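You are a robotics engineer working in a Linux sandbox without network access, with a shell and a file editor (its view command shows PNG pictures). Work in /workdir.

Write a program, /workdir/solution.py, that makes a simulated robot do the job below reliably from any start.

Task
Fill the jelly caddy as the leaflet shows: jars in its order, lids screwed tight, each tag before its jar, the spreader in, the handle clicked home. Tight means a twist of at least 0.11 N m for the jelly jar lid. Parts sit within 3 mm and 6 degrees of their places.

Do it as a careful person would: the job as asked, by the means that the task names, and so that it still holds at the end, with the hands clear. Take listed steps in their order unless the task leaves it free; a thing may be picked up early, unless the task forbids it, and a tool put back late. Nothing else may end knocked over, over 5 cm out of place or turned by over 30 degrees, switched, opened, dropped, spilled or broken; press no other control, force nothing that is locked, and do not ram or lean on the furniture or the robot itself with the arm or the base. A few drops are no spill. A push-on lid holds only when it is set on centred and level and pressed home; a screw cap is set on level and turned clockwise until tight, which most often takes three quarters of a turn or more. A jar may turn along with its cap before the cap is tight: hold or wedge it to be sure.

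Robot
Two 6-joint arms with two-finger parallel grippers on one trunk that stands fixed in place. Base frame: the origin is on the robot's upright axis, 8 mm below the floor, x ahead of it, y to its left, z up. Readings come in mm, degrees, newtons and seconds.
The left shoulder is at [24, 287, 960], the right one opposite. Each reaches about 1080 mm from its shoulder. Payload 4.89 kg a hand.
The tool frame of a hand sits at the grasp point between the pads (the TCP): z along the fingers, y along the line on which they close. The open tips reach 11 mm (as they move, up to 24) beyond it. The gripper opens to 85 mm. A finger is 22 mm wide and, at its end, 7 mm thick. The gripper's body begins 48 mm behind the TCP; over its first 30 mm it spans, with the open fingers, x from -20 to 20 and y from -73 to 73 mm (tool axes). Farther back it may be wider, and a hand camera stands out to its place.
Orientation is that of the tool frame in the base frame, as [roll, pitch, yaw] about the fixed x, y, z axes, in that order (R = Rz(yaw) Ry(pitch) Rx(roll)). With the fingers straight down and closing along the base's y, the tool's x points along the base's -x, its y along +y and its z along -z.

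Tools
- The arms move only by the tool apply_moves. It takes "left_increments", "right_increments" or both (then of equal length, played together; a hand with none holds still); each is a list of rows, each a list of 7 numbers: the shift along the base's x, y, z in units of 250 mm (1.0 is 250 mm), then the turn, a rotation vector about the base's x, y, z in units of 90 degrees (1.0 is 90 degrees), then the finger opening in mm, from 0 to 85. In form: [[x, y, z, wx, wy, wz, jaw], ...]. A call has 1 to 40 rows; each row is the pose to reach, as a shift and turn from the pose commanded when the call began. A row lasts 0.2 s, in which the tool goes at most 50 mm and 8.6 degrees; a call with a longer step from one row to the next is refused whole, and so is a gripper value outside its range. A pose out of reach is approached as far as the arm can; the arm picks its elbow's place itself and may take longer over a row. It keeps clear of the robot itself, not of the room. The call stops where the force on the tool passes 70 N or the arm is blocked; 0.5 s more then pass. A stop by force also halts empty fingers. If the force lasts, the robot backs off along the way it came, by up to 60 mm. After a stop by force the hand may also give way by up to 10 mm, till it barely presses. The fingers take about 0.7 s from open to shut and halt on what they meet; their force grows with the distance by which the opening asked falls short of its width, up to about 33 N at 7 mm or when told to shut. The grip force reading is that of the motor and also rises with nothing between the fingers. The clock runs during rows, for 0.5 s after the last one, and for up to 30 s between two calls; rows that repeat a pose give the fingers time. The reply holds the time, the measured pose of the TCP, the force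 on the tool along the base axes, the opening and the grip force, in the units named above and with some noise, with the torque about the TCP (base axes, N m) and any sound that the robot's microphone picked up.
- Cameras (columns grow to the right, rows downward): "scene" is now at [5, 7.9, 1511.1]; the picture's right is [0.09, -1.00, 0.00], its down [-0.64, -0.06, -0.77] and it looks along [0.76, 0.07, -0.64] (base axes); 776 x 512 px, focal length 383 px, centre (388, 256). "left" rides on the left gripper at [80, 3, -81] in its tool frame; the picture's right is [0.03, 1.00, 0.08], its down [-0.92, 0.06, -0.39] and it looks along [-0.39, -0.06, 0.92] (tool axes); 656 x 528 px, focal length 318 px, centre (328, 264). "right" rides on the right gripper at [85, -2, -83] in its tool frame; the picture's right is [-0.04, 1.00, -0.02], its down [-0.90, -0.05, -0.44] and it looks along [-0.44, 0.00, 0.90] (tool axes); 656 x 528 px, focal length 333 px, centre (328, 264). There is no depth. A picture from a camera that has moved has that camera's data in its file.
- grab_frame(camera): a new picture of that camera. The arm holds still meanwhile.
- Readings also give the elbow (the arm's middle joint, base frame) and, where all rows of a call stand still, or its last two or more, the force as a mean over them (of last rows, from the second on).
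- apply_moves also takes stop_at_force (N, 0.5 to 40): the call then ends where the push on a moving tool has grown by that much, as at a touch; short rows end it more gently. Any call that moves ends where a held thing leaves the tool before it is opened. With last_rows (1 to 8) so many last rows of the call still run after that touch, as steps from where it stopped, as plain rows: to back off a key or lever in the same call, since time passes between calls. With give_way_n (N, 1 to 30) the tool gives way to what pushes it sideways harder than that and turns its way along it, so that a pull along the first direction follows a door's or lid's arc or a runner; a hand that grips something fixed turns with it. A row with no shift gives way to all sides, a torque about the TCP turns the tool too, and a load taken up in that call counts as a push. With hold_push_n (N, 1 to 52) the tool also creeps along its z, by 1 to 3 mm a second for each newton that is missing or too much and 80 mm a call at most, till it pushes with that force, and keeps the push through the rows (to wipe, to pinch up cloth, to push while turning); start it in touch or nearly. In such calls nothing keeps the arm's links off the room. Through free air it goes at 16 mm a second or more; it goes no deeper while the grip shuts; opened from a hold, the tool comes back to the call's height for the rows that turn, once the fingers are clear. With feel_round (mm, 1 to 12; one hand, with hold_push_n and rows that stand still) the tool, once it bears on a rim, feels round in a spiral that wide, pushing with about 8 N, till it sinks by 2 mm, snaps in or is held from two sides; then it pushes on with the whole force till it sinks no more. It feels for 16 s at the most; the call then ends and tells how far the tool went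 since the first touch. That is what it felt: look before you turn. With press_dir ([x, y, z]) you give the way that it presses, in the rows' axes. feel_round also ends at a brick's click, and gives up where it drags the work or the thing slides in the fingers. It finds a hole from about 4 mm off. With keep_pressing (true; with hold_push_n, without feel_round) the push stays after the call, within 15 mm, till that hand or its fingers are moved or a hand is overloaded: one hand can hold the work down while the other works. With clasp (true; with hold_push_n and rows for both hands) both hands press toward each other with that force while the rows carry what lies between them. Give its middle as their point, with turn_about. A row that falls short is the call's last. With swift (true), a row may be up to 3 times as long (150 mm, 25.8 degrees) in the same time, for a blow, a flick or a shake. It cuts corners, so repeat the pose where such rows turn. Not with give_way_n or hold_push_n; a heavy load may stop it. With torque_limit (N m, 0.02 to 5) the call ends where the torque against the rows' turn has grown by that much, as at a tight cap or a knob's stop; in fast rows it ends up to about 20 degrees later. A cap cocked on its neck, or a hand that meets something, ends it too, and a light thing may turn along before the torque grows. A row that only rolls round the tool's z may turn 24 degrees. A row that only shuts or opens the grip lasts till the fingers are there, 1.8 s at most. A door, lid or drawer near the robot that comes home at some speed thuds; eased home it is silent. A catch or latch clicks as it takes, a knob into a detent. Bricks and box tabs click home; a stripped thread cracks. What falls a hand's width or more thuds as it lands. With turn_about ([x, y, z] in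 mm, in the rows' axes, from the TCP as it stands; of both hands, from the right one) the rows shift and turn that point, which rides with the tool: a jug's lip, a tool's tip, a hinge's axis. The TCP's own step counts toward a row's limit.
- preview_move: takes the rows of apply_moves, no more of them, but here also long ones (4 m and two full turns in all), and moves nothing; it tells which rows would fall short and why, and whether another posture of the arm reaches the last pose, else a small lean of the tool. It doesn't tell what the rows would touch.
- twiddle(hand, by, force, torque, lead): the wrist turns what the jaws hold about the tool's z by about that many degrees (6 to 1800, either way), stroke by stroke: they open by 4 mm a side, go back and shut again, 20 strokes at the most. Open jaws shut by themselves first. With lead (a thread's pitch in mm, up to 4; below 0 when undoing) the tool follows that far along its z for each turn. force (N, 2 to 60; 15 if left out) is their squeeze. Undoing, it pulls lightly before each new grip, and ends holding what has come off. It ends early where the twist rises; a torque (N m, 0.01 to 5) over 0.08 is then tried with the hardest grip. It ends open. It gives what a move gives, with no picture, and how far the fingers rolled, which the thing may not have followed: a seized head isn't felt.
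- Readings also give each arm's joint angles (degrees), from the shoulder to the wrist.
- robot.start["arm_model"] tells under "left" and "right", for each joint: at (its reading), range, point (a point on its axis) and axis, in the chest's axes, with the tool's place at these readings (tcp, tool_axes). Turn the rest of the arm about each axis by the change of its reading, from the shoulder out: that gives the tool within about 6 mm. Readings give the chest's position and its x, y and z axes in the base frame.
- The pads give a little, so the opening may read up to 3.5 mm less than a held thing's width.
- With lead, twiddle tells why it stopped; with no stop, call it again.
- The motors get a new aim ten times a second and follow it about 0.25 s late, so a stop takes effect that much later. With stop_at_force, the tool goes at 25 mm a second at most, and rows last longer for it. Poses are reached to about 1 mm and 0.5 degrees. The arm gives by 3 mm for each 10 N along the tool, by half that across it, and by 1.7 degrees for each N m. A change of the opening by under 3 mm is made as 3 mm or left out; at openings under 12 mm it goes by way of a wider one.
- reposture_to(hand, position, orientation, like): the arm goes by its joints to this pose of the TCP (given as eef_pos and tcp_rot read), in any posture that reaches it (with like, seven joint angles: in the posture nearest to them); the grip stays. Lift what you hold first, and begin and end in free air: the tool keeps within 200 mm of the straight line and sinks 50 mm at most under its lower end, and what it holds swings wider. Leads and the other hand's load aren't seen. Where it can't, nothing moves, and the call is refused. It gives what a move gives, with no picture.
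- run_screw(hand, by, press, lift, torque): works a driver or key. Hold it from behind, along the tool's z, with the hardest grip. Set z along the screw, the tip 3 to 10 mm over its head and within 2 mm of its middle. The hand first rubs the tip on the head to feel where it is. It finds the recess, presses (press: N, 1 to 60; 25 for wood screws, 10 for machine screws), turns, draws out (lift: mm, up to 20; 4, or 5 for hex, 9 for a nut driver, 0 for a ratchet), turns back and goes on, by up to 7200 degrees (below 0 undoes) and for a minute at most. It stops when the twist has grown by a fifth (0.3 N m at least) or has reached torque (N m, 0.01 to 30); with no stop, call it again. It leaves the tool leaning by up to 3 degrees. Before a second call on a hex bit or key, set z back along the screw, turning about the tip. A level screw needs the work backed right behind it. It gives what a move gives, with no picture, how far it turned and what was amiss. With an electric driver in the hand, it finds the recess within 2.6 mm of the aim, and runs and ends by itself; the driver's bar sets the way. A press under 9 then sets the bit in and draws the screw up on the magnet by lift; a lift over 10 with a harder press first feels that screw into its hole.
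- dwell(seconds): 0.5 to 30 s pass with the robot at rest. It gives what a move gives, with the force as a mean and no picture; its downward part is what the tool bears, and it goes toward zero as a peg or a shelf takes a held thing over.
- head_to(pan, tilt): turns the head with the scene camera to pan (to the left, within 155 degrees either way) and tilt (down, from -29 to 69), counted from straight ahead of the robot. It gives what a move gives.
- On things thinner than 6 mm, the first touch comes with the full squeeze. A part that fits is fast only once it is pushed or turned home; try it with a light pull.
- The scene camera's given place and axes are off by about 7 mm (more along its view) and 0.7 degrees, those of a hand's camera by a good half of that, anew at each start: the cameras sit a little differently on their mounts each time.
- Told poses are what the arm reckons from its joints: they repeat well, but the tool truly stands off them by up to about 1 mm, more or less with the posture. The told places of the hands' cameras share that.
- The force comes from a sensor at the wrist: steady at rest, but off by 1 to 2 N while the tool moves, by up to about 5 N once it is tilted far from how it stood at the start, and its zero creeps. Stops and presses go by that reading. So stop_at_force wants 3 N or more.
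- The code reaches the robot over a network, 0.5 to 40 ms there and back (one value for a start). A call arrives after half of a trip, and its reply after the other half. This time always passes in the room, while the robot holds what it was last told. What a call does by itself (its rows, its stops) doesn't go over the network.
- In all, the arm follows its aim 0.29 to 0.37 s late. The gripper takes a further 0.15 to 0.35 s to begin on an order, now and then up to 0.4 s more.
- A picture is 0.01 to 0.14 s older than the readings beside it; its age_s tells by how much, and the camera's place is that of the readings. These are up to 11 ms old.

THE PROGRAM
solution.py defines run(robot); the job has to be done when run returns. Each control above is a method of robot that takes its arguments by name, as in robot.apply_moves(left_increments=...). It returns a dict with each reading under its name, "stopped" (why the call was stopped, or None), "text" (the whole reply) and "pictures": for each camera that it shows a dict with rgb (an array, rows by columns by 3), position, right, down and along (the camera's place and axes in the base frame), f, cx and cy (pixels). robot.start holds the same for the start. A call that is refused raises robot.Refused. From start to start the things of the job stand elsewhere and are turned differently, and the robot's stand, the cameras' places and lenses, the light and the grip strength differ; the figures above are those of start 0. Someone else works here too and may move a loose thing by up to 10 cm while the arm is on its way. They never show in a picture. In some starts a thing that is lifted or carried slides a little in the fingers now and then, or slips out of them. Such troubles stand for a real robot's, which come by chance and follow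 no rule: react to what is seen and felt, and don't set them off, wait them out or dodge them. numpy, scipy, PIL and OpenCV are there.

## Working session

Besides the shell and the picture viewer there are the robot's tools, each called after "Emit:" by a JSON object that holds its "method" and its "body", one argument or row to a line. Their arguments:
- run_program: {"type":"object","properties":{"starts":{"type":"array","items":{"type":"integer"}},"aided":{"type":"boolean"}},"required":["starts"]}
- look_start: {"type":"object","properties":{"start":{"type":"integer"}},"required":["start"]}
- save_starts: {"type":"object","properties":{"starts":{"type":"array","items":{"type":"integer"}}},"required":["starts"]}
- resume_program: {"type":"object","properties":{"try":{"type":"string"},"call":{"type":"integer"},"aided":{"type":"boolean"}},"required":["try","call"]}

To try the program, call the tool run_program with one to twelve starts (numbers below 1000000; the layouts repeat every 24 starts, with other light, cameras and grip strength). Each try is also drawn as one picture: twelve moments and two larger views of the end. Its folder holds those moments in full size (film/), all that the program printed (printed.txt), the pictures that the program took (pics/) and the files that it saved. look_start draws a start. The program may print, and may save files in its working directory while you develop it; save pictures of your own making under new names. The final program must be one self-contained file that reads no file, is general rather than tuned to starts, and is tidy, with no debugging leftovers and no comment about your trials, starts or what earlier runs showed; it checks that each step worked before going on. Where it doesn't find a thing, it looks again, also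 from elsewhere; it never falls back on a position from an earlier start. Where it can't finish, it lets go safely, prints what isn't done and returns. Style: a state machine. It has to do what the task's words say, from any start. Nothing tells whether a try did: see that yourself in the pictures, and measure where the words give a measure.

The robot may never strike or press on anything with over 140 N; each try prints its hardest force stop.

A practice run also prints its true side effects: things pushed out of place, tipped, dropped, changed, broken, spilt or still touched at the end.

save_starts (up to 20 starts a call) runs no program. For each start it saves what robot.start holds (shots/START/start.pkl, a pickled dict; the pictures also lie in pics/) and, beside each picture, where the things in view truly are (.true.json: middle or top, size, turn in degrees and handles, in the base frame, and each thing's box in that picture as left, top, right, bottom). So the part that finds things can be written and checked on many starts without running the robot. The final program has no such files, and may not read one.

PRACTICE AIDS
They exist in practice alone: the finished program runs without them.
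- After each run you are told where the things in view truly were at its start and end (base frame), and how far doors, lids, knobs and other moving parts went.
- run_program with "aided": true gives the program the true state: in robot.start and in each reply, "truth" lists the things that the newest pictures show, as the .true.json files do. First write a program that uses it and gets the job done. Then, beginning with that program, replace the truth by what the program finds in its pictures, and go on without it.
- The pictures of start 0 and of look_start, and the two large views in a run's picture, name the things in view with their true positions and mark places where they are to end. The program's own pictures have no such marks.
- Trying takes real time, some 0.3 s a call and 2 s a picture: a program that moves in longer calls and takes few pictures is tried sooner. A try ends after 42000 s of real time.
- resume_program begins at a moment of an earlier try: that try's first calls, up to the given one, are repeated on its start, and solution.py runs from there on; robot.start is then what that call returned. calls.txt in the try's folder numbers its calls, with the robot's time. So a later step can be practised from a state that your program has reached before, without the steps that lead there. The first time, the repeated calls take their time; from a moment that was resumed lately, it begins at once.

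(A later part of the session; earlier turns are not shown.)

```bash
cd /workdir && cat src/50_arm.py src/60_planner.py
```

```text
# ---------------------------------------------------------------- one arm

WIDE_OPEN = 85.0
LONGEST_STRETCH, ROLL_LIMIT = 809.0, 168.0
UPPER_ARM, FOREARM, WRIST_OFFSET, WRIST_LINK, TOOL_LENGTH = 425.0, 392.0, 134.0, 100.0, 242.1


class Arm:
    """An arm with its gripper and camera."""

    def __init__(self, robot, side):
        self.robot, self.side = robot, side
        self.sign = 1 if side == "left" else -1
        start = robot.start
        self.base = np.add(start["chest position"], start["arm_model"][side]["point"][0])
        self.mount = np.eye(4)
        self.note(start)
        self.aim, self.jaw = self.pose, min(self.opening, WIDE_OPEN)
        self.camera = inverse(self.pose) @ View(start["pictures"][side], self.mount).told

    def note(self, reply):
        self.reply = reply
        self.pose = shift(*reply[f"{self.side}_eef_pos"])
        self.pose[:3, :3] = Rotation.from_euler("xyz", reply[f"{self.side}_tcp_rot"],
                                                degrees=True).as_matrix()
        self.opening = reply[f"{self.side}_gripper_width"]
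        self.force = np.array(reply[f"{self.side}_wrist_force"])
        self.torque = np.array(reply[f"{self.side}_torque"])

    def wrist(self, pose):
        """For a tool pose: the wrist's three joints from the tool on, as seen from the base."""
        along = pose[:3, 2]
        last = pose[:3, 3] - TOOL_LENGTH * along - self.base
        radius = max(np.hypot(last[0], last[1]), WRIST_OFFSET)
        swing = np.arctan2(last[1], last[0]) + self.sign * np.arcsin(WRIST_OFFSET / radius)
        cos, sin = np.cos(swing), np.sin(swing)
        link = np.array([-along[2] * cos, -along[2] * sin, along[0] * cos + along[1] * sin])
        middle = last - WRIST_LINK * unit(link)
        return last, middle, middle + self.sign * WRIST_OFFSET * np.array([-sin, cos, 0])

    def posture(self, pose):
        """For a tool pose: the span from shoulder to wrist, the last joint's angle, and the
        sine of the tool's lean out of the arm's plane."""
        last, middle, first = self.wrist(pose)
        x, y, _ = (last - middle) @ pose[:3, :3]
        return (np.linalg.norm(first), np.degrees(np.arctan2(y, -x)),
                abs((first - middle) @ pose[:3, 2]) / WRIST_OFFSET)

    def spine(self, pose):
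        """Points along the middle of the wrist and the forearm."""
        last, middle, first = self.wrist(pose)
        span = np.linalg.norm(first)
        ahead = (span ** 2 + UPPER_ARM ** 2 - FOREARM ** 2) / (2 * span)
        above = np.sqrt(max(UPPER_ARM ** 2 - ahead ** 2, 0))
        elbow = ahead * unit(first) + above * unit(np.cross(np.cross(first, UP), first))
        return self.base + np.r_[[last, middle], np.linspace(first, elbow, 5)]

    def reaches(self, pose, spare=0.0):
        stretch, roll, lean = self.posture(pose)
        return (260 < stretch < LONGEST_STRETCH - spare and abs(roll) < ROLL_LIMIT - spare
                and lean < 0.85)

    def rolled(self, pose, roll):
        """The pose turned about the tool's axis so that the last joint stands at roll."""
        return pose @ turn(z=roll - self.posture(pose)[1])

    def drawn_in(self, pose, spare=0.0):
        """The pose, moved level toward the shoulder as far as the reach demands."""
        inward = unit((self.base - pose[:3, 3]) * [1, 1, 0])
        for _ in range(8):
            excess = self.posture(pose)[0] - LONGEST_STRETCH + spare
            if excess < 0:
                break
            pose = shift(*(inward * (excess + 0.5))) @ pose
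        return pose

    def pointing(self, position, yaw=0.0, tilt=0.0):
        """A tool pose with the fingers down, or tilted toward the heading yaw."""
        return shift(*position) @ turn(z=yaw) @ turn(y=180 - tilt)

    def watching(self, point, yaw, tilt, distance):
        """A tool pose from which the camera has a point in view, clear of the fingers."""
        spot = self.camera[:3, 3] + distance * unit(np.array([-0.17, 0, 1]))
        return self.pointing(point, yaw, tilt) @ shift(*-spot)

    def line(self, start, goal, step):
        """Poses from start to goal, with the wrist turning the way that its joint allows."""
        first, last = self.posture(start)[1], self.posture(goal)[1]
        axis = np.cross(start[:3, 2], goal[:3, 2])
        swing = np.degrees(np.arctan2(np.linalg.norm(axis), start[:3, 2] @ goal[:3, 2]))
        way = goal[:3, 3] - start[:3, 3]
        length = np.linalg.norm(way)
        turning = np.hypot(abs(last - first) + length / 7, swing)
        count = int(max(length / step, turning / 7.5)) + 1
        poses = []
        for part in np.arange(1, count + 1) / count:
            pose = turn(*(unit(axis) * swing * part)) @ start
            pose[:3, 3] = start[:3, 3] + way * part
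            poses.append(self.rolled(self.drawn_in(pose), first + (last - first) * part))
        return poses

    def play(self, poses, **options):
        """Send poses as rows; tells why the move was stopped, if it was."""
        for first in range(0, len(poses), 40):
            batch, rows = poses[first:first + 40], []
            for pose in batch:
                rotation = Rotation.from_matrix(pose[:3, :3] @ self.aim[:3, :3].T)
                row = np.r_[(pose - self.aim)[:3, 3] / 250, rotation.as_rotvec(degrees=True) / 90,
                            self.jaw]
                rows.append(row.tolist())
            self.note(self.robot.apply_moves(**{f"{self.side}_increments": rows}, **options))
            self.aim = batch[-1]
            error = untwist(inverse(self.aim) @ self.pose)
            if self.reply["stopped"] or "hold_push_n" in options:
                self.aim = self.pose
            elif np.linalg.norm(self.force) < 4.5:
                self.aim = self.aim @ twist(error * (1.0 if np.abs(error).max() > 1.6 else 0.3))
            if self.reply["stopped"]:
                return self.reply["stopped"]
        return None

    def move(self, goal, step=12.0, **options):
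        return self.play([*self.line(self.aim, goal, step), self.drawn_in(goal)], **options)

    def steer(self, goal, step=12.0, **options):
        """Move by as much as the measured pose is off the goal."""
        return self.move(goal @ inverse(self.pose) @ self.aim, step, **options)

    def grip(self, opening):
        self.jaw = opening
        self.play([self.aim])

    def look(self, *beside):
        """A new picture, with the other arms that may show in it."""
        hands = [(self.pose, finger_solids(round(self.opening)))]
        hands += [(arm.pose, finger_solids(round(arm.opening)) + WRIST_SOLIDS) for arm in beside]
        return View(self.robot.grab_frame(camera=self.side)["pictures"][self.side], self.mount, hands)


# ---------------------------------------------------------------- planning

RISE, BACK = 28.0, 65.0  # how far a part is lifted straight up, and an empty hand drawn back
LINK_RADIUS = 68.0


@dataclass(eq=False)
class Grasp:
    pose: np.ndarray  # of the tool, in the part's frame
    width: float
    cost: float
    final: bool = True  # whether the part can be put into its seat with it

    @property
    def opening(self):
        return self.width + 13

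    @property
    def release(self):
        return self.width + 8


def pinch(thing, point, yaw, tilt, width, bite, cost=0.0, aside=0.0, roll=0.0, final=True):
    """A grasp whose finger tips reach by bite beyond a point of the part."""
    width *= thing.scale
    pose = (shift(*np.multiply(point, thing.scale)) @ turn(x=roll) @ turn(z=yaw)
            @ turn(y=180 - tilt) @ shift(aside, 0, bite - tip_length(width)))
    return Grasp(pose, width, cost + (tilt / 25) ** 2, final)


def grasps_of(thing):
    tilts = range(-60, 61, 10)
    if thing.kind == "tag":
        point = (0, 0, TAG_TOP - 6)
        return [grasp for yaw, tilt in product((0, 180), tilts)
                for grasp in (pinch(thing, point, yaw, tilt, TAG_THICKNESS, 7),
                              pinch(thing, point, yaw + 90, tilt, TAG_LENGTH, 7, cost=3))]
    if thing.kind == "spreader":
        return [pinch(thing, (0, 0, SPREADER_TOP - 9), yaw, tilt, SPREADER_THICKNESS, 8)
                for yaw, tilt in product((0, 180), tilts)]
    if thing.kind == "jar":
        return ([pinch(thing, (0, 0, JAR_SHOULDER - 4), yaw, tilt, JAR_FLATS, 7)
                 for yaw, tilt in product(range(30, 360, 60), tilts)]
                + [pinch(thing, (0, 0, JAR_TOP - 8), yaw, tilt, 2 * NECK_RADIUS, 1, 4, final=False)
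                   for yaw, tilt in product(range(0, 360, 15), tilts)])
    if thing.kind == "lid":
        return [pinch(thing, (0, 0, 2.8 + abs(tilt) / 15), yaw, tilt, 2 * LID_RADIUS, 0,
                      aside=-6 * np.sign(tilt), final=tilt == 0)
                for yaw, tilt in product(range(0, 360, 20), tilts)]
    return [pinch(thing, (0, 0, BAR_HEIGHT), yaw, tilt, 2 * BAR_RADIUS, 11, (roll / 25) ** 2,
                  roll=roll) for yaw, tilt, roll in product((0, 180), tilts[3:-3], tilts)]


@dataclass
class Move:
    """One pick and place."""

    arm: Arm
    thing: Thing
    grasp: Grasp
    goal: np.ndarray
    cost: float
    seat: Seat = None


class Planner:
    """Finds grasps and ways among the things as they stand now, with one of them set apart."""

    def __init__(self, bench, thing=None):
        self.bench, self.thing = bench, thing
        self.cloud = np.concatenate([other.skin for other in bench.things if other is not thing])

    @staticmethod
    def hand_gap(cloud, tool, opening):
        local = (cloud - tool[:3, 3]) @ tool[:3, :3]
        gap = 30.0
        for solids, middle, half, slack in ((finger_solids(round(opening)), -35, (45, 100, 90), 0),
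                                            (WRIST_SOLIDS, -180, (135, 80, 135), 8)):
            near = local[(np.abs(local - middle * UP) < half).all(axis=1)]
            gap = min(gap, *(solid.distance(near).min(initial=99) - slack for solid in solids))
        return gap

    def gap(self, arm, tool, opening, hold=None):
        """How near the arm, its hand and a held thing come to anything else (30 at most)."""
        spine, table = arm.spine(tool), self.bench.table
        gaps = [self.hand_gap(self.cloud, tool, opening),
                max(self.hand_gap(self.bench.clutter, tool, opening) - 8, 1.6),
                min(cdist(spine, self.cloud).min(), spine[:, 2].min() - table) - LINK_RADIUS,
                5 * (lowest(tool, finger_solids(round(opening))) - table),
                lowest(tool, WRIST_SOLIDS) - table - 8]
        if hold is not None:
            load = self.thing.at(tool @ hold)
            near = cdist([load.middle], self.cloud)[0] < load.shape.radius + 35
            gaps.append(load.distance(self.cloud[near]).min(initial=99))
        return min(gaps)

    def strain(self, arm, pose, grasp, opening):
        """How awkward it is to take or leave the thing at a pose; infinite where it can't be."""
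        tool = pose @ grasp.pose
        raised = shift(z=RISE) @ tool
        if not (arm.reaches(tool, 2) and arm.reaches(raised, 2)):
            return np.inf
        stations = [(tool @ shift(z=-back), None) for back in np.linspace(0, BACK, 4)]
        stations += [(arm.drawn_in(shift(z=up) @ raised @ shift(z=-back)), inverse(grasp.pose))
                     for up, back in ((0, 0), (0, BACK), (50, BACK), (100, BACK))]
        gap = np.inf
        for station, hold in stations:
            gap = min(gap, self.gap(arm, station, opening, hold))
            if gap < 1.5:
                return np.inf
        stretch, roll, _ = arm.posture(raised)
        return 10 / gap + (roll / 150) ** 2 + 15 / (LONGEST_STRETCH + 5 - stretch)

    def best_move(self, arms, start, goals, grasps):
        """The easiest way to bring the thing from one pose to any of some others in one go."""
        best, bound = None, np.inf
        for grasp, arm in product(sorted(grasps, key=lambda grasp: grasp.cost), arms):
            within = [goal for goal in goals
                      if grasp.cost + 1 < bound and arm.reaches(goal @ grasp.pose)]
            taking = grasp.cost + self.strain(arm, start, grasp, grasp.opening) if within else np.inf
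            for goal in within if taking < bound else ():
                cost = taking + self.strain(arm, goal, grasp, grasp.release)
                if cost < bound:
                    best, bound = Move(arm, self.thing, grasp, goal, cost), cost
        return best

    def free_spots(self, arms):
        """Poses on the bare table for the thing, those best in reach of both arms first."""
        bench, ground = self.bench, prism(self.bench.ground, -1e4, 1e4)
        low, high = bench.ground.min(axis=0), bench.ground.max(axis=0)
        spots = at_height(np.mgrid[low[0]:high[0]:30, low[1]:high[1]:30].reshape(2, -1).T, bench.table)
        spots = spots[ground.distance(spots) < -10]
        room = cdist(spots[:, :2], np.r_[self.cloud[::3], bench.clutter][:, :2]).min(axis=1)
        spans = cdist(spots, [arm.base for arm in arms])
        cost = spans.max(axis=1) + spans.min(axis=1) - 6 * np.minimum(room, 90)
        return [shift(*spots[k]) for k in np.argsort(cost) if room[k] > 50]

    def move_to_seat(self, arms, seat):
        grasps = [grasp for grasp in grasps_of(self.thing) if grasp.final]
        move = self.best_move(arms, self.thing.pose, self.seat_poses(seat), grasps)
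        if move:
            move.seat = seat
        return move

    def seat_poses(self, seat):
        return [self.bench.caddy.frame(*seat.spot) @ turn(z=yaw)
                for yaw in range(0, 360, KINDS[seat.kind].symmetry)]

    def move_to_stopover(self, arms, seat):
        """A move to a spot on the table from which a new grasp brings the thing to its seat."""
        grasps, moves = grasps_of(self.thing), []
        finals = [grasp for grasp in grasps if grasp.final]
        firsts = [grasp for grasp in grasps if any(
            np.isfinite(self.strain(arm, self.thing.pose, grasp, grasp.opening)) for arm in arms)]
        for spot in self.free_spots(arms)[:60:3] if firsts else ():
            symmetry = KINDS[seat.kind].symmetry
            for yaw in range(0, symmetry, 30):
                goals = [spot @ turn(z=angle) for angle in range(yaw, 360, max(symmetry, 60))]
                first = self.best_move(arms, self.thing.pose, goals, firsts)
                second = first and self.best_move(arms, first.goal, self.seat_poses(seat), finals)
                if second:
                    first.cost += second.cost
                    moves.append(first)
            if len(moves) > 1:
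                break
        return min(moves, key=lambda move: move.cost, default=None)

    def route(self, arm, goal, hold=None):
        """Poses that take an arm up, across and down to a goal, as low as is safe."""
        ends, routes = (arm.aim, goal), []
        hang = max(tool[2, 3] - lowest(tool, finger_solids(0) + WRIST_SOLIDS) for tool in ends)
        if hold is not None:
            hang = max(tool[2, 3] - lowest(tool @ hold, self.thing.shape.solids) for tool in ends)
        base = self.bench.table + hang + (150 if hold is None else 85)
        for inward, extra in product((0, 90), (0, 35, 70, 130)):
            tops = [arm.drawn_in(shift(-inward, 0, max(base + extra - tool[2, 3], 0)) @ tool)
                    for tool in ends]
            stops = [arm.aim, *tops, goal]
            poses = [pose for a, b in zip(stops, stops[1:])
                     for pose in arm.line(a, b, 35 if hold is None else 22)]
            gaps = np.array([self.gap(arm, pose, max(arm.jaw, arm.opening), hold) for pose in poses])
            if gaps.min() >= min(20, gaps[0], gaps[-1]):
                return poses
            routes.append((np.exp(-gaps / 5).sum(), gaps.min(), poses))
        _, gap, poses = min(routes, key=lambda route: route[0])
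        if gap < 0:
            raise Trouble("there is no free way for the hand")
        return poses

    def lookout(self, arm, worker, seat):
        """A pose from which the free arm sees the held thing and its seat from another side."""
        thing, point = self.thing, self.bench.caddy.outward(seat.spot)
        busy = np.r_[worker.spine(worker.pose), carry(worker.pose, HAND_SPINE)]
        known = unit(point - carry(worker.pose, worker.camera[:3, 3]))
        foot = thing.skin[thing.shape.skin[:, 2] < 25]
        best, best_merit = None, 0.0
        for yaw, tilt, distance in product(range(-15, 106, 15), (25, 45), (250, 320, 400)):
            tool = arm.watching(point, -arm.sign * yaw, tilt, distance + thing.shape.radius / 2)
            spine = np.r_[arm.spine(tool), carry(tool, HAND_SPINE)]
            if not arm.reaches(tool, 10) or cdist(spine, busy).min() < 2 * LINK_RADIUS + 50:
                continue
            eye = carry(tool, arm.camera[:3, 3])
            hidden = np.any([solid.hides(other.inward(foot), other.inward(eye), 0)
                             for other in self.bench.things if other is not thing
                             for solid in other.shape.solids], axis=0)
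            merit = np.linalg.norm(np.cross(unit(point - eye), known)) * (1.2 - hidden.mean())
            if merit / distance > best_merit and self.gap(arm, tool, WIDE_OPEN) > 20:
                best, best_merit = tool, merit / distance
        return best
```

```bash
cd /workdir && cat src/70_job.py; cat dev/spy.py dev/watch.py dev/lg.sh dev/ed.py
```

```text
# ---------------------------------------------------------------- the job

STEPS = ("tag", "jar", "lid", "spreader", "handle")
TIGHT_TORQUE = 0.2
MOST_TROUBLES = 14
# Sideways offsets with which a part is offered to its seat, one after the other.
OFFERS = np.r_[[(0, 0), (0, 0)], polygon(0.9, 6), polygon(1.8, 10)]


class State(Enum):
    FIND_CADDY = auto()
    CALIBRATE = auto()
    READ_LEAFLET = auto()
    SURVEY = auto()
    CHOOSE = auto()
    APPROACH = auto()
    GRASP = auto()
    CARRY = auto()
    SET_DOWN = auto()
    ALIGN = auto()
    INSERT = auto()
    SCREW = auto()
    LET_GO = auto()
    PRESS = auto()
    RECOVER = auto()
    FINISH = auto()


class Job:
    """The state machine. Each state has a method of its name that returns the next state."""

    def __init__(self, robot):
        self.robot = robot
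        self.arms = [Arm(robot, "right"), Arm(robot, "left")]
        self.caddy, self.leaflet = Thing("caddy", np.eye(4)), Thing("leaflet", np.eye(4))
        self.bench = None
        self.seats = []
        self.seat = None  # the seat that is being filled
        self.move = None  # the pick and place that is under way
        self.hold = None  # the held part's pose in the tool frame
        self.offers = 0
        self.troubles = 0
        self.surveyed = False  # whether nothing was touched since the last survey

    def run(self):
        state = State.FIND_CADDY
        while state:
            try:
                state = getattr(self, state.name.lower())()
            except (Trouble, self.robot.Refused) as trouble:
                print(f"{state.name}: {trouble}")
                self.troubles += 1
                state = {State.FINISH: None, State.RECOVER: State.FINISH}.get(state, State.RECOVER)

    # ------------------------------------------------------------ moving about

    def other(self, arm):
        return self.arms[arm is self.arms[0]]

    def travel(self, arm, goal):
        """Take an arm to a goal, with the other one out of its way."""
        self.park(self.other(arm))
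        self.go(arm, goal)

    def go(self, arm, goal):
        goal = arm.drawn_in(goal, 1)
        if self.hold is not None and arm is self.move.arm:
            poses = Planner(self.bench, self.move.thing).route(arm, goal, self.hold)
        else:
            poses = Planner(self.bench).route(arm, goal) if self.bench else arm.line(arm.aim, goal, 35)
        stopped = arm.play(poses)
        if stopped or apart(arm.pose, goal)[0] > 10:
            raise Trouble(f"the {arm.side} arm did not arrive: {stopped or 'it fell short'}")

    def park(self, arm):
        rest = arm.pointing((430, 700 * arm.sign, 1080))
        if apart(arm.pose, rest)[0] > 10:
            self.go(arm, rest)
        arm.jaw = WIDE_OPEN

    def look_from(self, arm, pose):
        self.travel(arm, pose)
        return arm.look()

    def jitter(self):
        """A shift that makes each new look after a trouble one from elsewhere."""
        dice = np.random.default_rng(self.troubles)
        return dice.uniform((-50, -50, 0), (20, 50, 30)) * (self.troubles > 0)

    # ------------------------------------------------------------ getting to know the table

    def find_caddy(self):
        self.bench = None
        for arm in self.arms:
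            self.park(arm)
            arm.mount[:] = np.eye(4)
        self.robot.head_to(pan=float(self.jitter()[1] / 3), tilt=40.0)
        views = [View(self.robot.grab_frame(camera="scene")["pictures"]["scene"], np.eye(4))]
        height = USUAL_TABLE_HEIGHT + self.jitter()[1] / 2
        self.caddy = Thing("caddy", shift(z=height))
        poses = candidates(self.caddy, views, WORK_AREA, height + CADDY_TOP, 4, [])
        if best_of(self.caddy, poses, views, [(15, 15, 15, 0, 0, 3)]) < GOOD_FIT:
            raise Trouble("the caddy is not to be seen")
        poses = [shift(x, y, height) @ turn(z=-90)
                 for x, y in product(range(900, 1201, 100), range(-500, 501, 100))]
        if best_of(self.leaflet, poses, views, [(80, 80, 0, 0, 0, 25), (20, 20, 15, 0, 0, 6)]) < GOOD_FIT:
            raise Trouble("the leaflet is not to be seen")
        return State.CALIBRATE

    def calibrate(self):
        top, views = self.caddy.outward((0, 0, CADDY_TOP)), []
        top[2] = USUAL_TABLE_HEIGHT + CADDY_TOP
        for arm in self.arms:
            over = arm.drawn_in(arm.pointing(top + (0, 50 * arm.sign, 175)), 5)
            for pose in (arm.rolled(over, 0), arm.rolled(over, -125), arm.rolled(over, 125),
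                         arm.pointing(top + (-40, 170 * arm.sign, 180), -75 * arm.sign, 28),
                         arm.pointing(top + (-130, 0, 170), 0, 30),
                         arm.pointing(top + (-60, 60 * arm.sign, 175), 0, -20)):
                views.append(self.look_from(arm, pose))
        poses = [self.caddy.frame(PITCH * k) @ turn(z=yaw) for k, yaw in product((-1, 0, 1), (0, 180))]
        best_of(self.caddy, poses, views[:1], [(30, 30, 35, 0, 0, 4)])
        if min(Calibration(self.caddy, [arm.mount for arm in self.arms]).run(views)) < GOOD_FIT:
            raise Trouble("the views of the caddy do not agree")
        self.bench = Bench(self.caddy, self.leaflet)
        return State.READ_LEAFLET

    def read_leaflet(self):
        leaflet, readings = self.leaflet, []
        leaflet.pose[2, 3] = self.bench.table
        for arm, distance in zip(self.arms, (380, 300)):
            point = leaflet.outward(carry(LEAFLET_FACE, (0, 170, 0))) + self.jitter() / 2
            view = self.look_from(arm, arm.watching(point, yaw_of(leaflet.pose) + 90, 45, distance))
            if best_of(leaflet, [leaflet.pose], [view], [(50, 35, 0, 0, 0, 6), (10, 10, 0, 0, 0, 2)]) > GOOD_FIT:
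                readings += [read_row(leaflet, view, row) for row in (DRAWN_TAGS, DRAWN_JARS)]
        order = max(filter(None, readings), key=readings.count, default=None)
        if not order or readings.count(order) < 2:
            raise Trouble("the leaflet could not be read")
        print("The leaflet shows:", ", ".join(order))
        self.seats = [Seat(kind, spot, order[k] if KINDS[kind].count > 1 else "",
                           fastened=kind not in ("lid", "handle"))
                      for kind in STEPS for k, spot in enumerate(KINDS[kind].seats)]
        return State.SURVEY

    def survey(self):
        views = []
        for arm in sorted(self.arms, key=lambda arm: -arm.pose[0, 3]):
            if arm.jaw < WIDE_OPEN:
                self.park(arm)
            for x, y, tilt in ((520, 130, -5), (740, 130, -10), (800, 130, 20),
                               (820, 450, 20), (740, 450, -10), (520, 450, -5)):
                spot = np.array([x, y * arm.sign, self.bench.table + 270]) + self.jitter()
                views.append(self.look_from(arm, arm.pointing(spot, 0, tilt)))
        self.bench.take_stock(views)
        if self.bench.missing():
            raise Trouble("not all found: " + ", ".join(self.bench.missing()))
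        self.surveyed = True
        return State.CHOOSE

    # ------------------------------------------------------------ picking and placing

    def undone(self):
        return [seat for seat in self.seats if not (seat.fastened and self.bench.occupant(seat))]

    def choose(self):
        bench, undone = self.bench, self.undone()
        if not undone:
            return State.FINISH if self.surveyed else State.SURVEY
        self.surveyed, self.offers = False, 0
        seats = [seat for seat in undone if seat.kind == undone[0].kind]
        seated = [bench.occupant(seat) for seat in self.seats]
        if seats[0].kind == "handle" and bench.occupant(seats[0]):
            self.seat = seats[0]
            return State.PRESS
        pairs = [(seat, bench.occupant(seat)) for seat in seats if bench.occupant(seat)]
        pairs += sorted(((seat, thing) for seat, thing in product(seats, bench.things)
                         if seat.takes(thing) and thing not in seated),
                        key=lambda pair: np.linalg.norm(bench.caddy.outward(pair[0].spot) - pair[1].middle))
        for plan, (seat, thing) in product((Planner.move_to_seat, Planner.move_to_stopover), pairs):
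            self.seat, self.move = seat, plan(Planner(bench, thing), self.arms, seat)
            if self.move:
                return State.APPROACH
        raise Trouble(f"no grasp brings {seats[0]} to its seat")

    def approach(self):
        arm, thing, grasp = self.move.arm, self.move.thing, self.move.grasp
        arm.jaw = max(arm.jaw, grasp.opening) if arm.jaw < grasp.opening else grasp.opening
        view = self.look_from(arm, thing.pose @ grasp.pose @ shift(z=-BACK))
        scope = {"lid": (5, 5, 0, 0, 0, 0), "handle": (3, 3, 0, 0, 0, 0.5)}
        if not self.bench.track(thing, [view], scope.get(thing.kind, (4, 4, 0, 0, 0, 3))):
            raise Trouble(f"{thing} is no longer where it was")
        return State.GRASP

    def grasp(self):
        arm, thing, grasp = self.move.arm, self.move.thing, self.move.grasp
        goal = thing.pose @ grasp.pose
        if arm.move(goal @ shift(z=-5), 4, stop_at_force=7) or arm.steer(goal, 2, stop_at_force=7):
            raise Trouble(f"the hand met something on its way to {thing}")
        arm.grip(0)
        if not -4 < arm.opening - grasp.width < 3:
            raise Trouble(f"the fingers missed {thing}")
        self.hold = inverse(arm.pose) @ thing.pose
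        self.hold[1, 3] = inverse(grasp.pose)[1, 3]
        seated = thing is self.bench.occupant(self.seat)
        self.bench.remove(thing)
        return State.SCREW if seated else State.CARRY

    def check_hold(self):
        if not -4 < self.move.arm.opening - self.move.grasp.width < 4:
            raise Trouble(f"{self.move.thing} slipped out of the fingers")

    def carry(self):
        arm, seat = self.move.arm, self.move.seat
        raised = shift(z=RISE) @ arm.aim
        if arm.play(arm.line(arm.aim, raised, 5) + arm.line(raised, raised @ shift(z=-BACK), 15)):
            raise Trouble(f"{self.move.thing} could not be lifted: {arm.reply['stopped']}")
        self.check_hold()
        hover = shift(z=RISE) @ self.move.goal @ inverse(self.hold)
        self.travel(arm, hover @ shift(z=-BACK))
        self.check_hold()
        if arm.move(hover, 5, stop_at_force=7):
            raise Trouble(f"{self.move.thing} was stopped on its way down")
        return State.ALIGN if seat else State.SET_DOWN

    def measure_hold(self, views):
        """See how the part sits in the fingers, as it may have slid in them."""
        arm, thing = self.move.arm, self.move.thing
        self.check_hold()
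        thing.pose = arm.pose @ self.hold
        pads = arm.pose @ shift(z=tip_length(arm.opening) - 8)
        spin = 6 if thing.kind == "handle" else 0.7
        if fit(thing, views, (6, 1, 6, spin, 8, 0.7), self.bench.things, pads) < 0.3:
            raise Trouble(f"{thing} does not sit in the fingers as it should")
        self.hold = inverse(arm.pose) @ thing.pose

    def upright_goal(self):
        """The pose at which the held part is to be left; a round one keeps its heading."""
        goal, thing = self.move.goal, self.move.thing
        return goal @ turn(z=yaw_of(inverse(goal) @ thing.pose)) if thing.kind == "lid" else goal

    def set_down(self):
        arm = self.move.arm
        self.measure_hold([arm.look()])
        goal = self.upright_goal() @ inverse(self.hold)
        if not arm.steer(shift(z=4) @ goal, 4, stop_at_force=5):
            arm.steer(shift(z=-3) @ goal, 0.6, stop_at_force=3)
        return State.LET_GO

    def align(self):
        arm, thing, caddy, bench = self.move.arm, self.move.thing, self.caddy, self.bench
        in_caddy, views = inverse(caddy.pose) @ self.move.goal, [arm.look()]
        thing.pose = arm.pose @ self.hold
        others = [*bench.things, thing]
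        if fit(caddy, views, (8, 8, 1, 0, 0, 3), others, grow=2) < GOOD_FIT:
            raise Trouble("the caddy is no longer where it was")
        witness = self.other(arm)
        lookout = Planner(bench, thing).lookout(witness, arm, self.seat)
        if lookout is not None:
            self.go(witness, lookout)
            view, pose = witness.look(arm), caddy.pose
            if fit(caddy, [view], (3, 3, 2, 0, 0, 0.5), others, grow=2) > GOOD_FIT:
                view.told = pose @ inverse(caddy.pose) @ view.told
                views.append(view)
            caddy.move_to(pose)
        self.move.goal = caddy.pose @ in_caddy
        self.measure_hold(views)
        caddy.move_to(shift(z=bench.table - caddy.pose[2, 3]) @ caddy.pose)
        return State.INSERT

    def insert(self):
        arm, thing, depth = self.move.arm, self.move.thing, KINDS[self.seat.kind].depth
        goal = shift(*OFFERS[self.offers]) @ self.upright_goal() @ inverse(self.hold)
        for height, step in ((depth + 8, 4), (depth + 5, 2), (depth + 2.5, 2), (-4, 1)):
            if arm.steer(shift(z=height) @ goal, step, stop_at_force=5):
                break
        self.check_hold()
        if arm.pose[2, 3] - goal[2, 3] < 3:
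            return State.SCREW if thing.kind == "lid" else State.LET_GO
        self.offers += 1
        arm.move(shift(z=goal[2, 3] + depth + 11 - arm.aim[2, 3]) @ arm.aim, 4)
        if self.offers == len(OFFERS):
            raise Trouble(f"{thing} does not go into its seat")
        return State.ALIGN

    def screw(self):
        arm, grasp = self.move.arm, self.move.grasp
        for _ in range(6):
            room = ROLL_LIMIT - arm.posture(arm.aim)[1]
            angles = np.arange(10, room, 10)
            poses = [arm.aim @ shift(z=THREAD_PITCH * angle / 360) @ turn(z=angle) for angle in angles]
            if arm.play(poses, hold_push_n=6, torque_limit=TIGHT_TORQUE):
                self.seat.fastened = True
                return State.LET_GO
            arm.grip(grasp.release)
            arm.move(arm.rolled(arm.aim, -ROLL_LIMIT))
            arm.grip(0)
        raise Trouble(f"{self.seat} does not get tight")

    def let_go(self):
        arm, thing = self.move.arm, self.move.thing
        thing.pose, self.hold = arm.pose @ self.hold, None
        arm.grip(self.move.grasp.release)
        self.bench.add(thing)
        arm.move(arm.aim @ shift(z=-BACK))
        if not self.bench.track(thing, [arm.look()], (2, 2, 2, 0.5, 0.5, 1)):
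            raise Trouble(f"{thing} did not stay where it was put")
        return State.CHOOSE

    def press(self):
        handle = self.bench.occupant(self.seat)
        bar = handle.outward((0, 0, BAR_HEIGHT + BAR_RADIUS))
        options = [(arm, arm.pointing(bar, yaw_of(handle.pose) + yaw) @ shift(z=-tip_length(0)))
                   for arm, yaw in product(self.arms, (90, -90))]
        arm, touch = min(options, key=lambda o: o[0].posture(o[1])[0] + abs(o[0].posture(o[1])[1]) / 10)
        arm.grip(0)
        self.travel(arm, touch @ shift(z=-20))
        arm.move(touch @ shift(z=5), 2, stop_at_force=6)
        for force in (15, 25, 35, 50):
            arm.play([arm.aim] * 10, hold_push_n=force)
            if "click" in arm.reply["text"]:
                break
        self.seat.fastened = True
        arm.move(arm.aim @ shift(z=-30))
        return State.CHOOSE

    # ------------------------------------------------------------ troubles and the end

    def recover(self):
        if self.move:
            arm = self.move.arm
            self.hold = None
            arm.grip(min(WIDE_OPEN, max(arm.jaw, arm.opening + 8)))
            arm.move(arm.aim @ shift(z=-BACK))
            self.move = None
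        if self.troubles > MOST_TROUBLES:
            return State.FINISH
        return State.SURVEY if self.seats else State.FIND_CADDY

    def finish(self):
        if not self.seats:
            print("Not done: no part is in the caddy.")
        elif self.undone():
            print("Not done:", ", ".join(map(str, self.undone())))
        else:
            print("The caddy is filled.")
        for arm in self.arms:
            self.park(arm)


def run(robot):
    Job(robot).run()
import pickle as _pk, builtins as _bi, time as _tm
_out = open('out.txt', 'w')
np.set_printoptions(precision=2, suppress=True, linewidth=200)
def log(*a): _bi.print(*a, file=_out, flush=True)
class Spy:
    def __init__(s, robot):
        s.robot, s.start, s.n, s.last, s.pics, s.tag = robot, robot.start, 0, robot.start, [], ''
        s.Refused = robot.Refused; s.truth = robot.start.get('truth')
        s.f = open('pics.pkl', 'wb'); _pk.dump(s.slim(robot.start), s.f)
    def slim(s, r):
        r = dict(r); r['pictures'] = {c: {k: v for k, v in p.items() if k != 'rgb'} for c, p in r['pictures'].items()}; return r
    def __getattr__(s, name):
        def call(**kw):
            s.n += 1
            r = getattr(s.robot, name)(**kw)
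            if name == 'grab_frame':
                s.truth = r.get('truth')
                q = s.slim(r); q.update(side=kw['camera'], n=s.n, tag=s.tag, read={k: v for k, v in s.last.items() if k not in ('truth', 'pictures', 'text')})
                _pk.dump(q, s.f); s.f.flush()
            elif 'time' in r: s.last = r
            return r
        return call
import traceback as _tb
_J = []
def _fit(thing, views, scope, *a, _f=fit, **k):
    before = thing.pose; r = _f(thing, views, scope, *a, **k)
    tag = _J[0].robot.tag
    if tag not in ('survey', 'find_caddy', 'calibrate'):
        log(f'      fit {thing} n={len(views)} {r:.2f}', untwist(inverse(before) @ thing.pose))
        if thing.kind not in ('caddy', 'leaflet') or r < .5:
            ims = []
            for v in views[:3]:
                im = cv2.resize(np.clip(v.rgb, 0, 255).astype(np.uint8), None, fx=2, fy=2, interpolation=cv2.INTER_CUBIC)
                others = [*_J[0].bench.things, thing]
                for t, c in ((_J[0].caddy, (255, 255, 255)), (thing, (0, 255, 255))):
                    for q in np.round(Trace(t, v, 2, others).pixels * 2).astype(int): im[q[1]:q[1] + 2, q[0]:q[0] + 2] = c
                if thing.shape.radius < 80:
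                    c = v.project(thing.middle) * 2; im = cv2.getRectSubPix(im, (480, 400), (float(c[0]), float(c[1])))
                ims.append(im[::-1, ::-1, ::-1])
            h = min(i.shape[0] for i in ims)
            cv2.imwrite(f'f{_J[0].robot.n:04d}_{tag}_{thing.kind}.jpg', np.hstack([i[:h] for i in ims]))
    return r
fit = _fit
def _note(self, reply, _f=Arm.note):
    _f(self, reply)
    if _J:
        extra = [l for l in reply['text'].split('\n') if not l.startswith(('left_', 'right_', 'time', 'chest', 'head', 'truth')) and 'joints allow' not in l]
        log(f'    {_J[0].robot.n} {self.side[0]}', self.pose[:3, 3].round(1), f'r{self.posture(self.pose)[1]:.0f} w{self.opening}', 'F', self.force, 'T', self.torque.round(2), ' '.join(extra).replace('; the commanded pose is now the measured one', '')[:200])
Arm.note = _note
def _wrap(name):
    f = getattr(Job, name)
    def g(self):
        self.robot.tag = name; t0 = _tm.process_time()
        log(f'  {name.upper()} @{self.robot.n} t={self.robot.last["time"]:.0f}')
        try: r = f(self)
        except Exception as e:
            log('!! TROUBLE', name, self.robot.n, repr(e))
            if not isinstance(e, Trouble): log(_tb.format_exc())
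            _pk.dump((self.bench, {a.side: a.mount for a in self.arms}, self.seats), open(f'bench{self.robot.n}.pkl', 'wb')) if False else _dump(self)
            raise
        if name == 'survey':
            _dump(self)
            for t in self.bench.things: log('      ', t, t.pose[:3, 3].round(1), round(yaw_of(t.pose)), round(lean_of(t.pose)))
        if name == 'choose' and r == State.APPROACH:
            m = self.move; log(f'== {self.robot.n} {m.thing} {m.thing.middle.round()} {m.arm.side} tilt {180 - lean_of(m.grasp.pose):.0f} w{m.grasp.width:.0f} cost {m.cost:.1f} ->', m.seat or 'stopover', m.goal[:3, 3].round(), f'{_tm.process_time() - t0:.0f}s')
        if name == 'let_go':
            t = self.move.thing; log('   => in caddy', self.caddy.inward(t.pose[:3, 3]) - self.seat.spot, f'lean {lean_of(t.pose):.1f} offers', self.offers)
        return r
    setattr(Job, name, g)
def _dump(j):
    b = j.bench
    if b: _pk.dump(dict(things=[(t.kind, t.pose, t.scale, t.flavour, t.tint) for t in b.things], clutter=b.clutter, ground=b.ground, table=b.table, mounts={a.side: a.mount for a in j.arms},
                        seats=[(s.kind, s.spot, s.flavour, s.fastened) for s in j.seats]), open(f'bench{j.robot.n}.pkl', 'wb'))
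for _s in State: _wrap(_s.name.lower())
def run(robot):
    j = Job(Spy(robot)); _J.append(j); j.run(); log('END', j.robot.n, 'troubles', j.troubles, f'cpu {_tm.process_time():.0f}')
sed -E 's/(left|right) joints allow[^]]*\]//g; s/; the commanded pose is now the measured one//; s/ \((left|right) hand\)//; s/  +/ /g; s/\[ /[/g; s/ \]/]/g' /workdir/runs/$1/out.txt
def sub(p,a,b):
    import glob
    p=glob.glob('/workdir/src/'+p+'*')[0] if len(p)==2 else p
    s=open(p).read(); assert a in s,(p,a); open(p,'w').write(s.replace(a,b))
def between(p,a,b,new):
    import glob
    p=glob.glob('/workdir/src/'+p+'*')[0] if len(p)==2 else p
    s=open(p).read(); i=s.index(a); j=s.index(b,i+1) if b else len(s); open(p,'w').write(s[:i]+new+s[j:])
```

```bash
cd /workdir && ls runs runs/009_start0 | head -60; cat dev/tools.py dev/par.sh dev/t13.py dev/t15.py dev/sheet.py dev/build.py
```

```text
runs:
002_start1
003_start0
004_start0
004_start4
005_start0
006_start0
007_start0
008_start1
008_start10
008_start11
008_start2
008_start24
008_start28
008_start3
008_start5
008_start6
008_start7
008_start8
008_start9
009_start0
009_start8

runs/009_start0:
bench176.pkl
bench204.pkl
bench229.pkl
bench254.pkl
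bench279.pkl
bench304.pkl
bench329.pkl
bench354.pkl
bench379.pkl
bench60.pkl
bench734.pkl
calls.txt
f0062_approach_tag.jpg
f0071_align_tag.jpg
f0078_let_go_tag.jpg
f0081_approach_tag.jpg
f0090_align_tag.jpg
f0098_align_tag.jpg
f0105_let_go_tag.jpg
f0108_approach_tag.jpg
f0117_align_tag.jpg
f0124_let_go_tag.jpg
f0127_approach_tag.jpg
f0136_align_tag.jpg
f0143_let_go_tag.jpg
f0146_approach_tag.jpg
f0155_align_tag.jpg
f0163_align_tag.jpg
f0170_let_go_tag.jpg
f0173_approach_jar.jpg
f0381_approach_jar.jpg
f0390_align_jar.jpg
f0397_let_go_jar.jpg
f0400_approach_jar.jpg
f0409_align_jar.jpg
f0417_align_jar.jpg
import pickle,sys,glob
sys.path.insert(0,'/workdir/dev')
from sol import *
import sol
from sheet import sheet
np.set_printoptions(precision=2,suppress=True,linewidth=170)
def tool_of(rd,side):
    T=np.eye(4); T[:3,3]=rd[side+'_eef_pos']; T[:3,:3]=Rotation.from_euler('xyz',rd[side+'_tcp_rot'],degrees=True).as_matrix(); return T
def overlay(view,things,zoom=3,size=None,centre=None,others=(),grow=1):
    im=np.clip(view.rgb,0,255).astype(np.uint8); o=np.zeros(2)
    if size:
        c=np.round(view.project(things[0].middle if centre is None else centre)); size=(size,size) if np.isscalar(size) else size
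        o=c-np.array(size)//2; im=cv2.warpAffine(im,np.float32([[1,0,-o[0]],[0,1,-o[1]]]),size)
    im=cv2.resize(im,None,fx=zoom,fy=zoom,interpolation=cv2.INTER_CUBIC)
    for t in things:
        for p in Trace(t,view,2,[x for x in others if x is not t],grow).pixels:
            q=np.round((p-o+.5)*zoom-.5).astype(int)
            if 0<=q[0]<im.shape[1] and 0<=q[1]<im.shape[0]: im[q[1]:q[1]+1+(zoom>2.5),q[0]:q[0]+1+(zoom>2.5)]=(0,255,255)
    return im[::-1,::-1].copy() if view.hands else im
FLAVOURS=tuple(HUES)
KIND={'jar':'jar','lid':'lid','tag':'tag','caddy':'caddy','spreader':'spreader','handle':'handle','holder':'holder'}
def from_truth(t,s):
    return Thing(KIND[t['name'].split()[-1]],shift(*t['centre'][:2],t['foot_top_z'][0])@turn(z=t['yaw']),s,t['name'].split()[0] if t['name'].split()[0] in FLAVOURS else '')
from PIL import Image
def load(d):
    """records of a run made under Spy, with rgb from its pics folder"""
    d=d if d.startswith('/') else '/workdir/runs/'+d
    f=open(d+'/pics.pkl','rb'); start=pickle.load(f); R=[]
    try:
        while True: R.append(pickle.load(f))
    except EOFError: pass
    files=[p for p in sorted(glob.glob(d+'/pics/*.png'),key=lambda p:int(p.split('/')[-1].split('_')[0]))]
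    for r,p in zip(R,files[-len(R):]): 
        assert p.endswith(r['side']+'.png'); r['file']=p
    return start,R
def view_of(r,mounts):
    s=r['side']; p=dict(r['pictures'][s],rgb=np.array(Image.open(r['file']).convert('RGB')))
    v=View(p,mounts[s]) if s=='scene' else View(p,mounts[s],[(tool_of(r["read"],s),finger_solids(round(r["read"][s+"_gripper_width"])))])
    v.rec=r; return v
def truths(R):
    out={}
    for r in R:
        for t in r['truth'] or []: out[(t['name'],tuple(np.round(np.array(t['centre'])/3)))]=t
    return list(out.values())
S8=(24,1,2,3,28,5,6,7,8,9,10,11)
def calibrated(s,tags=('survey','cal')):
    st,R=load(f'008_start{s}'); M,pose,sc=pickle.load(open(f'/workdir/runs/008_start{s}/cal.pkl','rb'))
    return [view_of(r,M) for r in R if r['tag'] in tags],Thing('caddy',pose,sc),view_of(R[0],M),truths(R)
def fake_arms(st):
    class R: pass
    R.start=dict(st); R.start['pictures']={k:dict(p,rgb=np.zeros((8,8,3))) for k,p in st['pictures'].items()}
    return [Arm(R,'right'),Arm(R,'left')]
def bench_at(run,n):
    d=pickle.load(open(f'/workdir/runs/{run}/bench{n}.pkl','rb')); T=[Thing(*t) for t in d['things']]
    B=Bench([t for t in T if t.kind=='caddy'][0],[t for t in T if t.kind=='leaflet'][0]); B.table=d['table']; B.clutter=d['clutter']; B.ground=d['ground']
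    for t in sorted(T,key=lambda t:t.kind!='holder'):
        if t.kind not in('caddy','leaflet'): B.add(t)
    st,R=load(run); M=dict(d['mounts'],scene=np.eye(4))
    return B,[view_of(r,M) for r in [r for r in R if r['n']<=n and r['tag']=='survey'][-12:]],st,R,M
def spy_fit(kind,least=.3):
    f0=sol.fit; t0=sol.tint_of
    def f1(t,*a,**k):
        r=f0(t,*a,**k)
        if t.kind==kind and r>least: print('  ',t.kind,t.middle.round(),round(lean_of(t.pose)),round(r,2))
        return r
    def t1(t,*a):
        r=t0(t,*a)
        if t.kind==kind: print('    tint',t.middle.round(),hue_of(r).round(),np.linalg.norm(r).round(2))
        return r
    sol.fit=f1; sol.tint_of=t1
export OMP_NUM_THREADS=1 OPENBLAS_NUM_THREADS=1; cd /workdir; python3 dev/build.py
(python3 $1 24 1 2 3 28 5 > /tmp/a 2>&1 &  python3 $1 6 7 8 9 10 11 >/tmp/b 2>&1; wait); cat /tmp/a /tmp/b
python3 dev/sheet.py v/a.png ${2:-3} 1 0 v/s{24,1,2,3,28,5,6,7,8,9,10,11}.png
from tools import *
import time
for s in map(int,sys.argv[1:]):
    V,caddy,scene,T=calibrated(s,('survey','cal','leaflet')); z=caddy.pose[2,3]; sc=caddy.scale; t0=time.time()
    g=Thing('leaflet',np.eye(4))
    best_of(g,[shift(x,y,z)@turn(z=-90) for x in (900,1000,1100,1200) for y in range(-500,501,125)],[scene],((80,80,0,0,0,25),(20,20,15,0,0,6)))
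    g.pose[2,3]=z; fit(g,[v for v in V if v.rec['tag']=='leaflet'],(50,35,0,0,0,6))
    B=Bench(caddy,g); B.take_stock(V); print(s,'missing',B.missing(),len(B.clutter),f'{time.time()-t0:.0f}s')
    pickle.dump(B,open(f'/workdir/runs/008_start{s}/bench.pkl','wb'))
    for p in scene.project(B.clutter).round().astype(int): cv2.circle(scene.rgb,tuple(map(int,p)),0,(255,0,0))
    Image.fromarray(overlay(scene,B.things,1.2,(530,240),caddy.middle+[80,100,0])).save(f'/workdir/v/s{s}.png')
from tools import *
import time
for s in map(int,sys.argv[1:]):
    st,R=load(f'008_start{s}'); B=pickle.load(open(f'/workdir/runs/008_start{s}/bench.pkl','rb'))
    J=Job.__new__(Job); J.arms=fake_arms(st); J.bench=B; J.surveyed=True; order=list(HUES)
    J.seats=[Seat(kind, spot, order[k] if KINDS[kind].count > 1 else "",True) for kind in STEPS for k, spot in enumerate(KINDS[kind].seats)]
    t0=time.time(); out=[]
    while J.undone():
        try: J.choose()
        except Trouble as e:
            seat=J.undone()[0]; t=[t for t in B.things if seat.takes(t) and t not in B.caddy.guests][0]; out.append(f'FAIL({t} {t.middle.round()})')
            t.pose=B.caddy.frame(*seat.spot); B.add(t); continue
        m=J.move; out.append(f"{m.thing.kind[0]}{m.arm.side[0].upper()}{180-lean_of(m.grasp.pose):.0f}{'' if m.seat else '*'}:{m.cost:.0f}")
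        m.thing.pose=m.goal; B.add(m.thing)
    print(s,' '.join(out),f'{time.time()-t0:.0f}s')
import sys
from PIL import Image, ImageDraw
def sheet(ims,out,cols=2,scale=1,rot=False,labels=None):
    ims=[Image.open(i) if isinstance(i,str) else (i if isinstance(i,Image.Image) else Image.fromarray(i)) for i in ims]
    if rot: ims=[i.rotate(180) for i in ims]
    ims=[i.resize((int(i.width*scale),int(i.height*scale)),Image.BICUBIC) for i in ims]
    w=max(i.width for i in ims);h=max(i.height for i in ims)
    W=Image.new('RGB',(w*cols,h*((len(ims)+cols-1)//cols)))
    for k,i in enumerate(ims):
        W.paste(i,((k%cols)*w,(k//cols)*h))
        if labels:
            d=ImageDraw.Draw(W); xy=((k%cols)*w+2,(k//cols)*h+2); d.rectangle(d.textbbox(xy,str(labels[k])),fill=(0,0,0)); d.text(xy,str(labels[k]),fill=(255,255,0))
    W.save(out)
if __name__=='__main__':
    sheet(sys.argv[5:],sys.argv[1],int(sys.argv[2]),float(sys.argv[3]),sys.argv[4]=='1',[f.split('/')[-1] for f in sys.argv[5:]])
import glob,sys
src=''.join(open(f).read() for f in sorted(glob.glob('/workdir/src/*.py')))
open('/workdir/dev/sol.py','w').write(src)
open('/workdir/solution.py','w').write(src+''.join('\n\n'+open(f).read() for f in sys.argv[1:]))
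```

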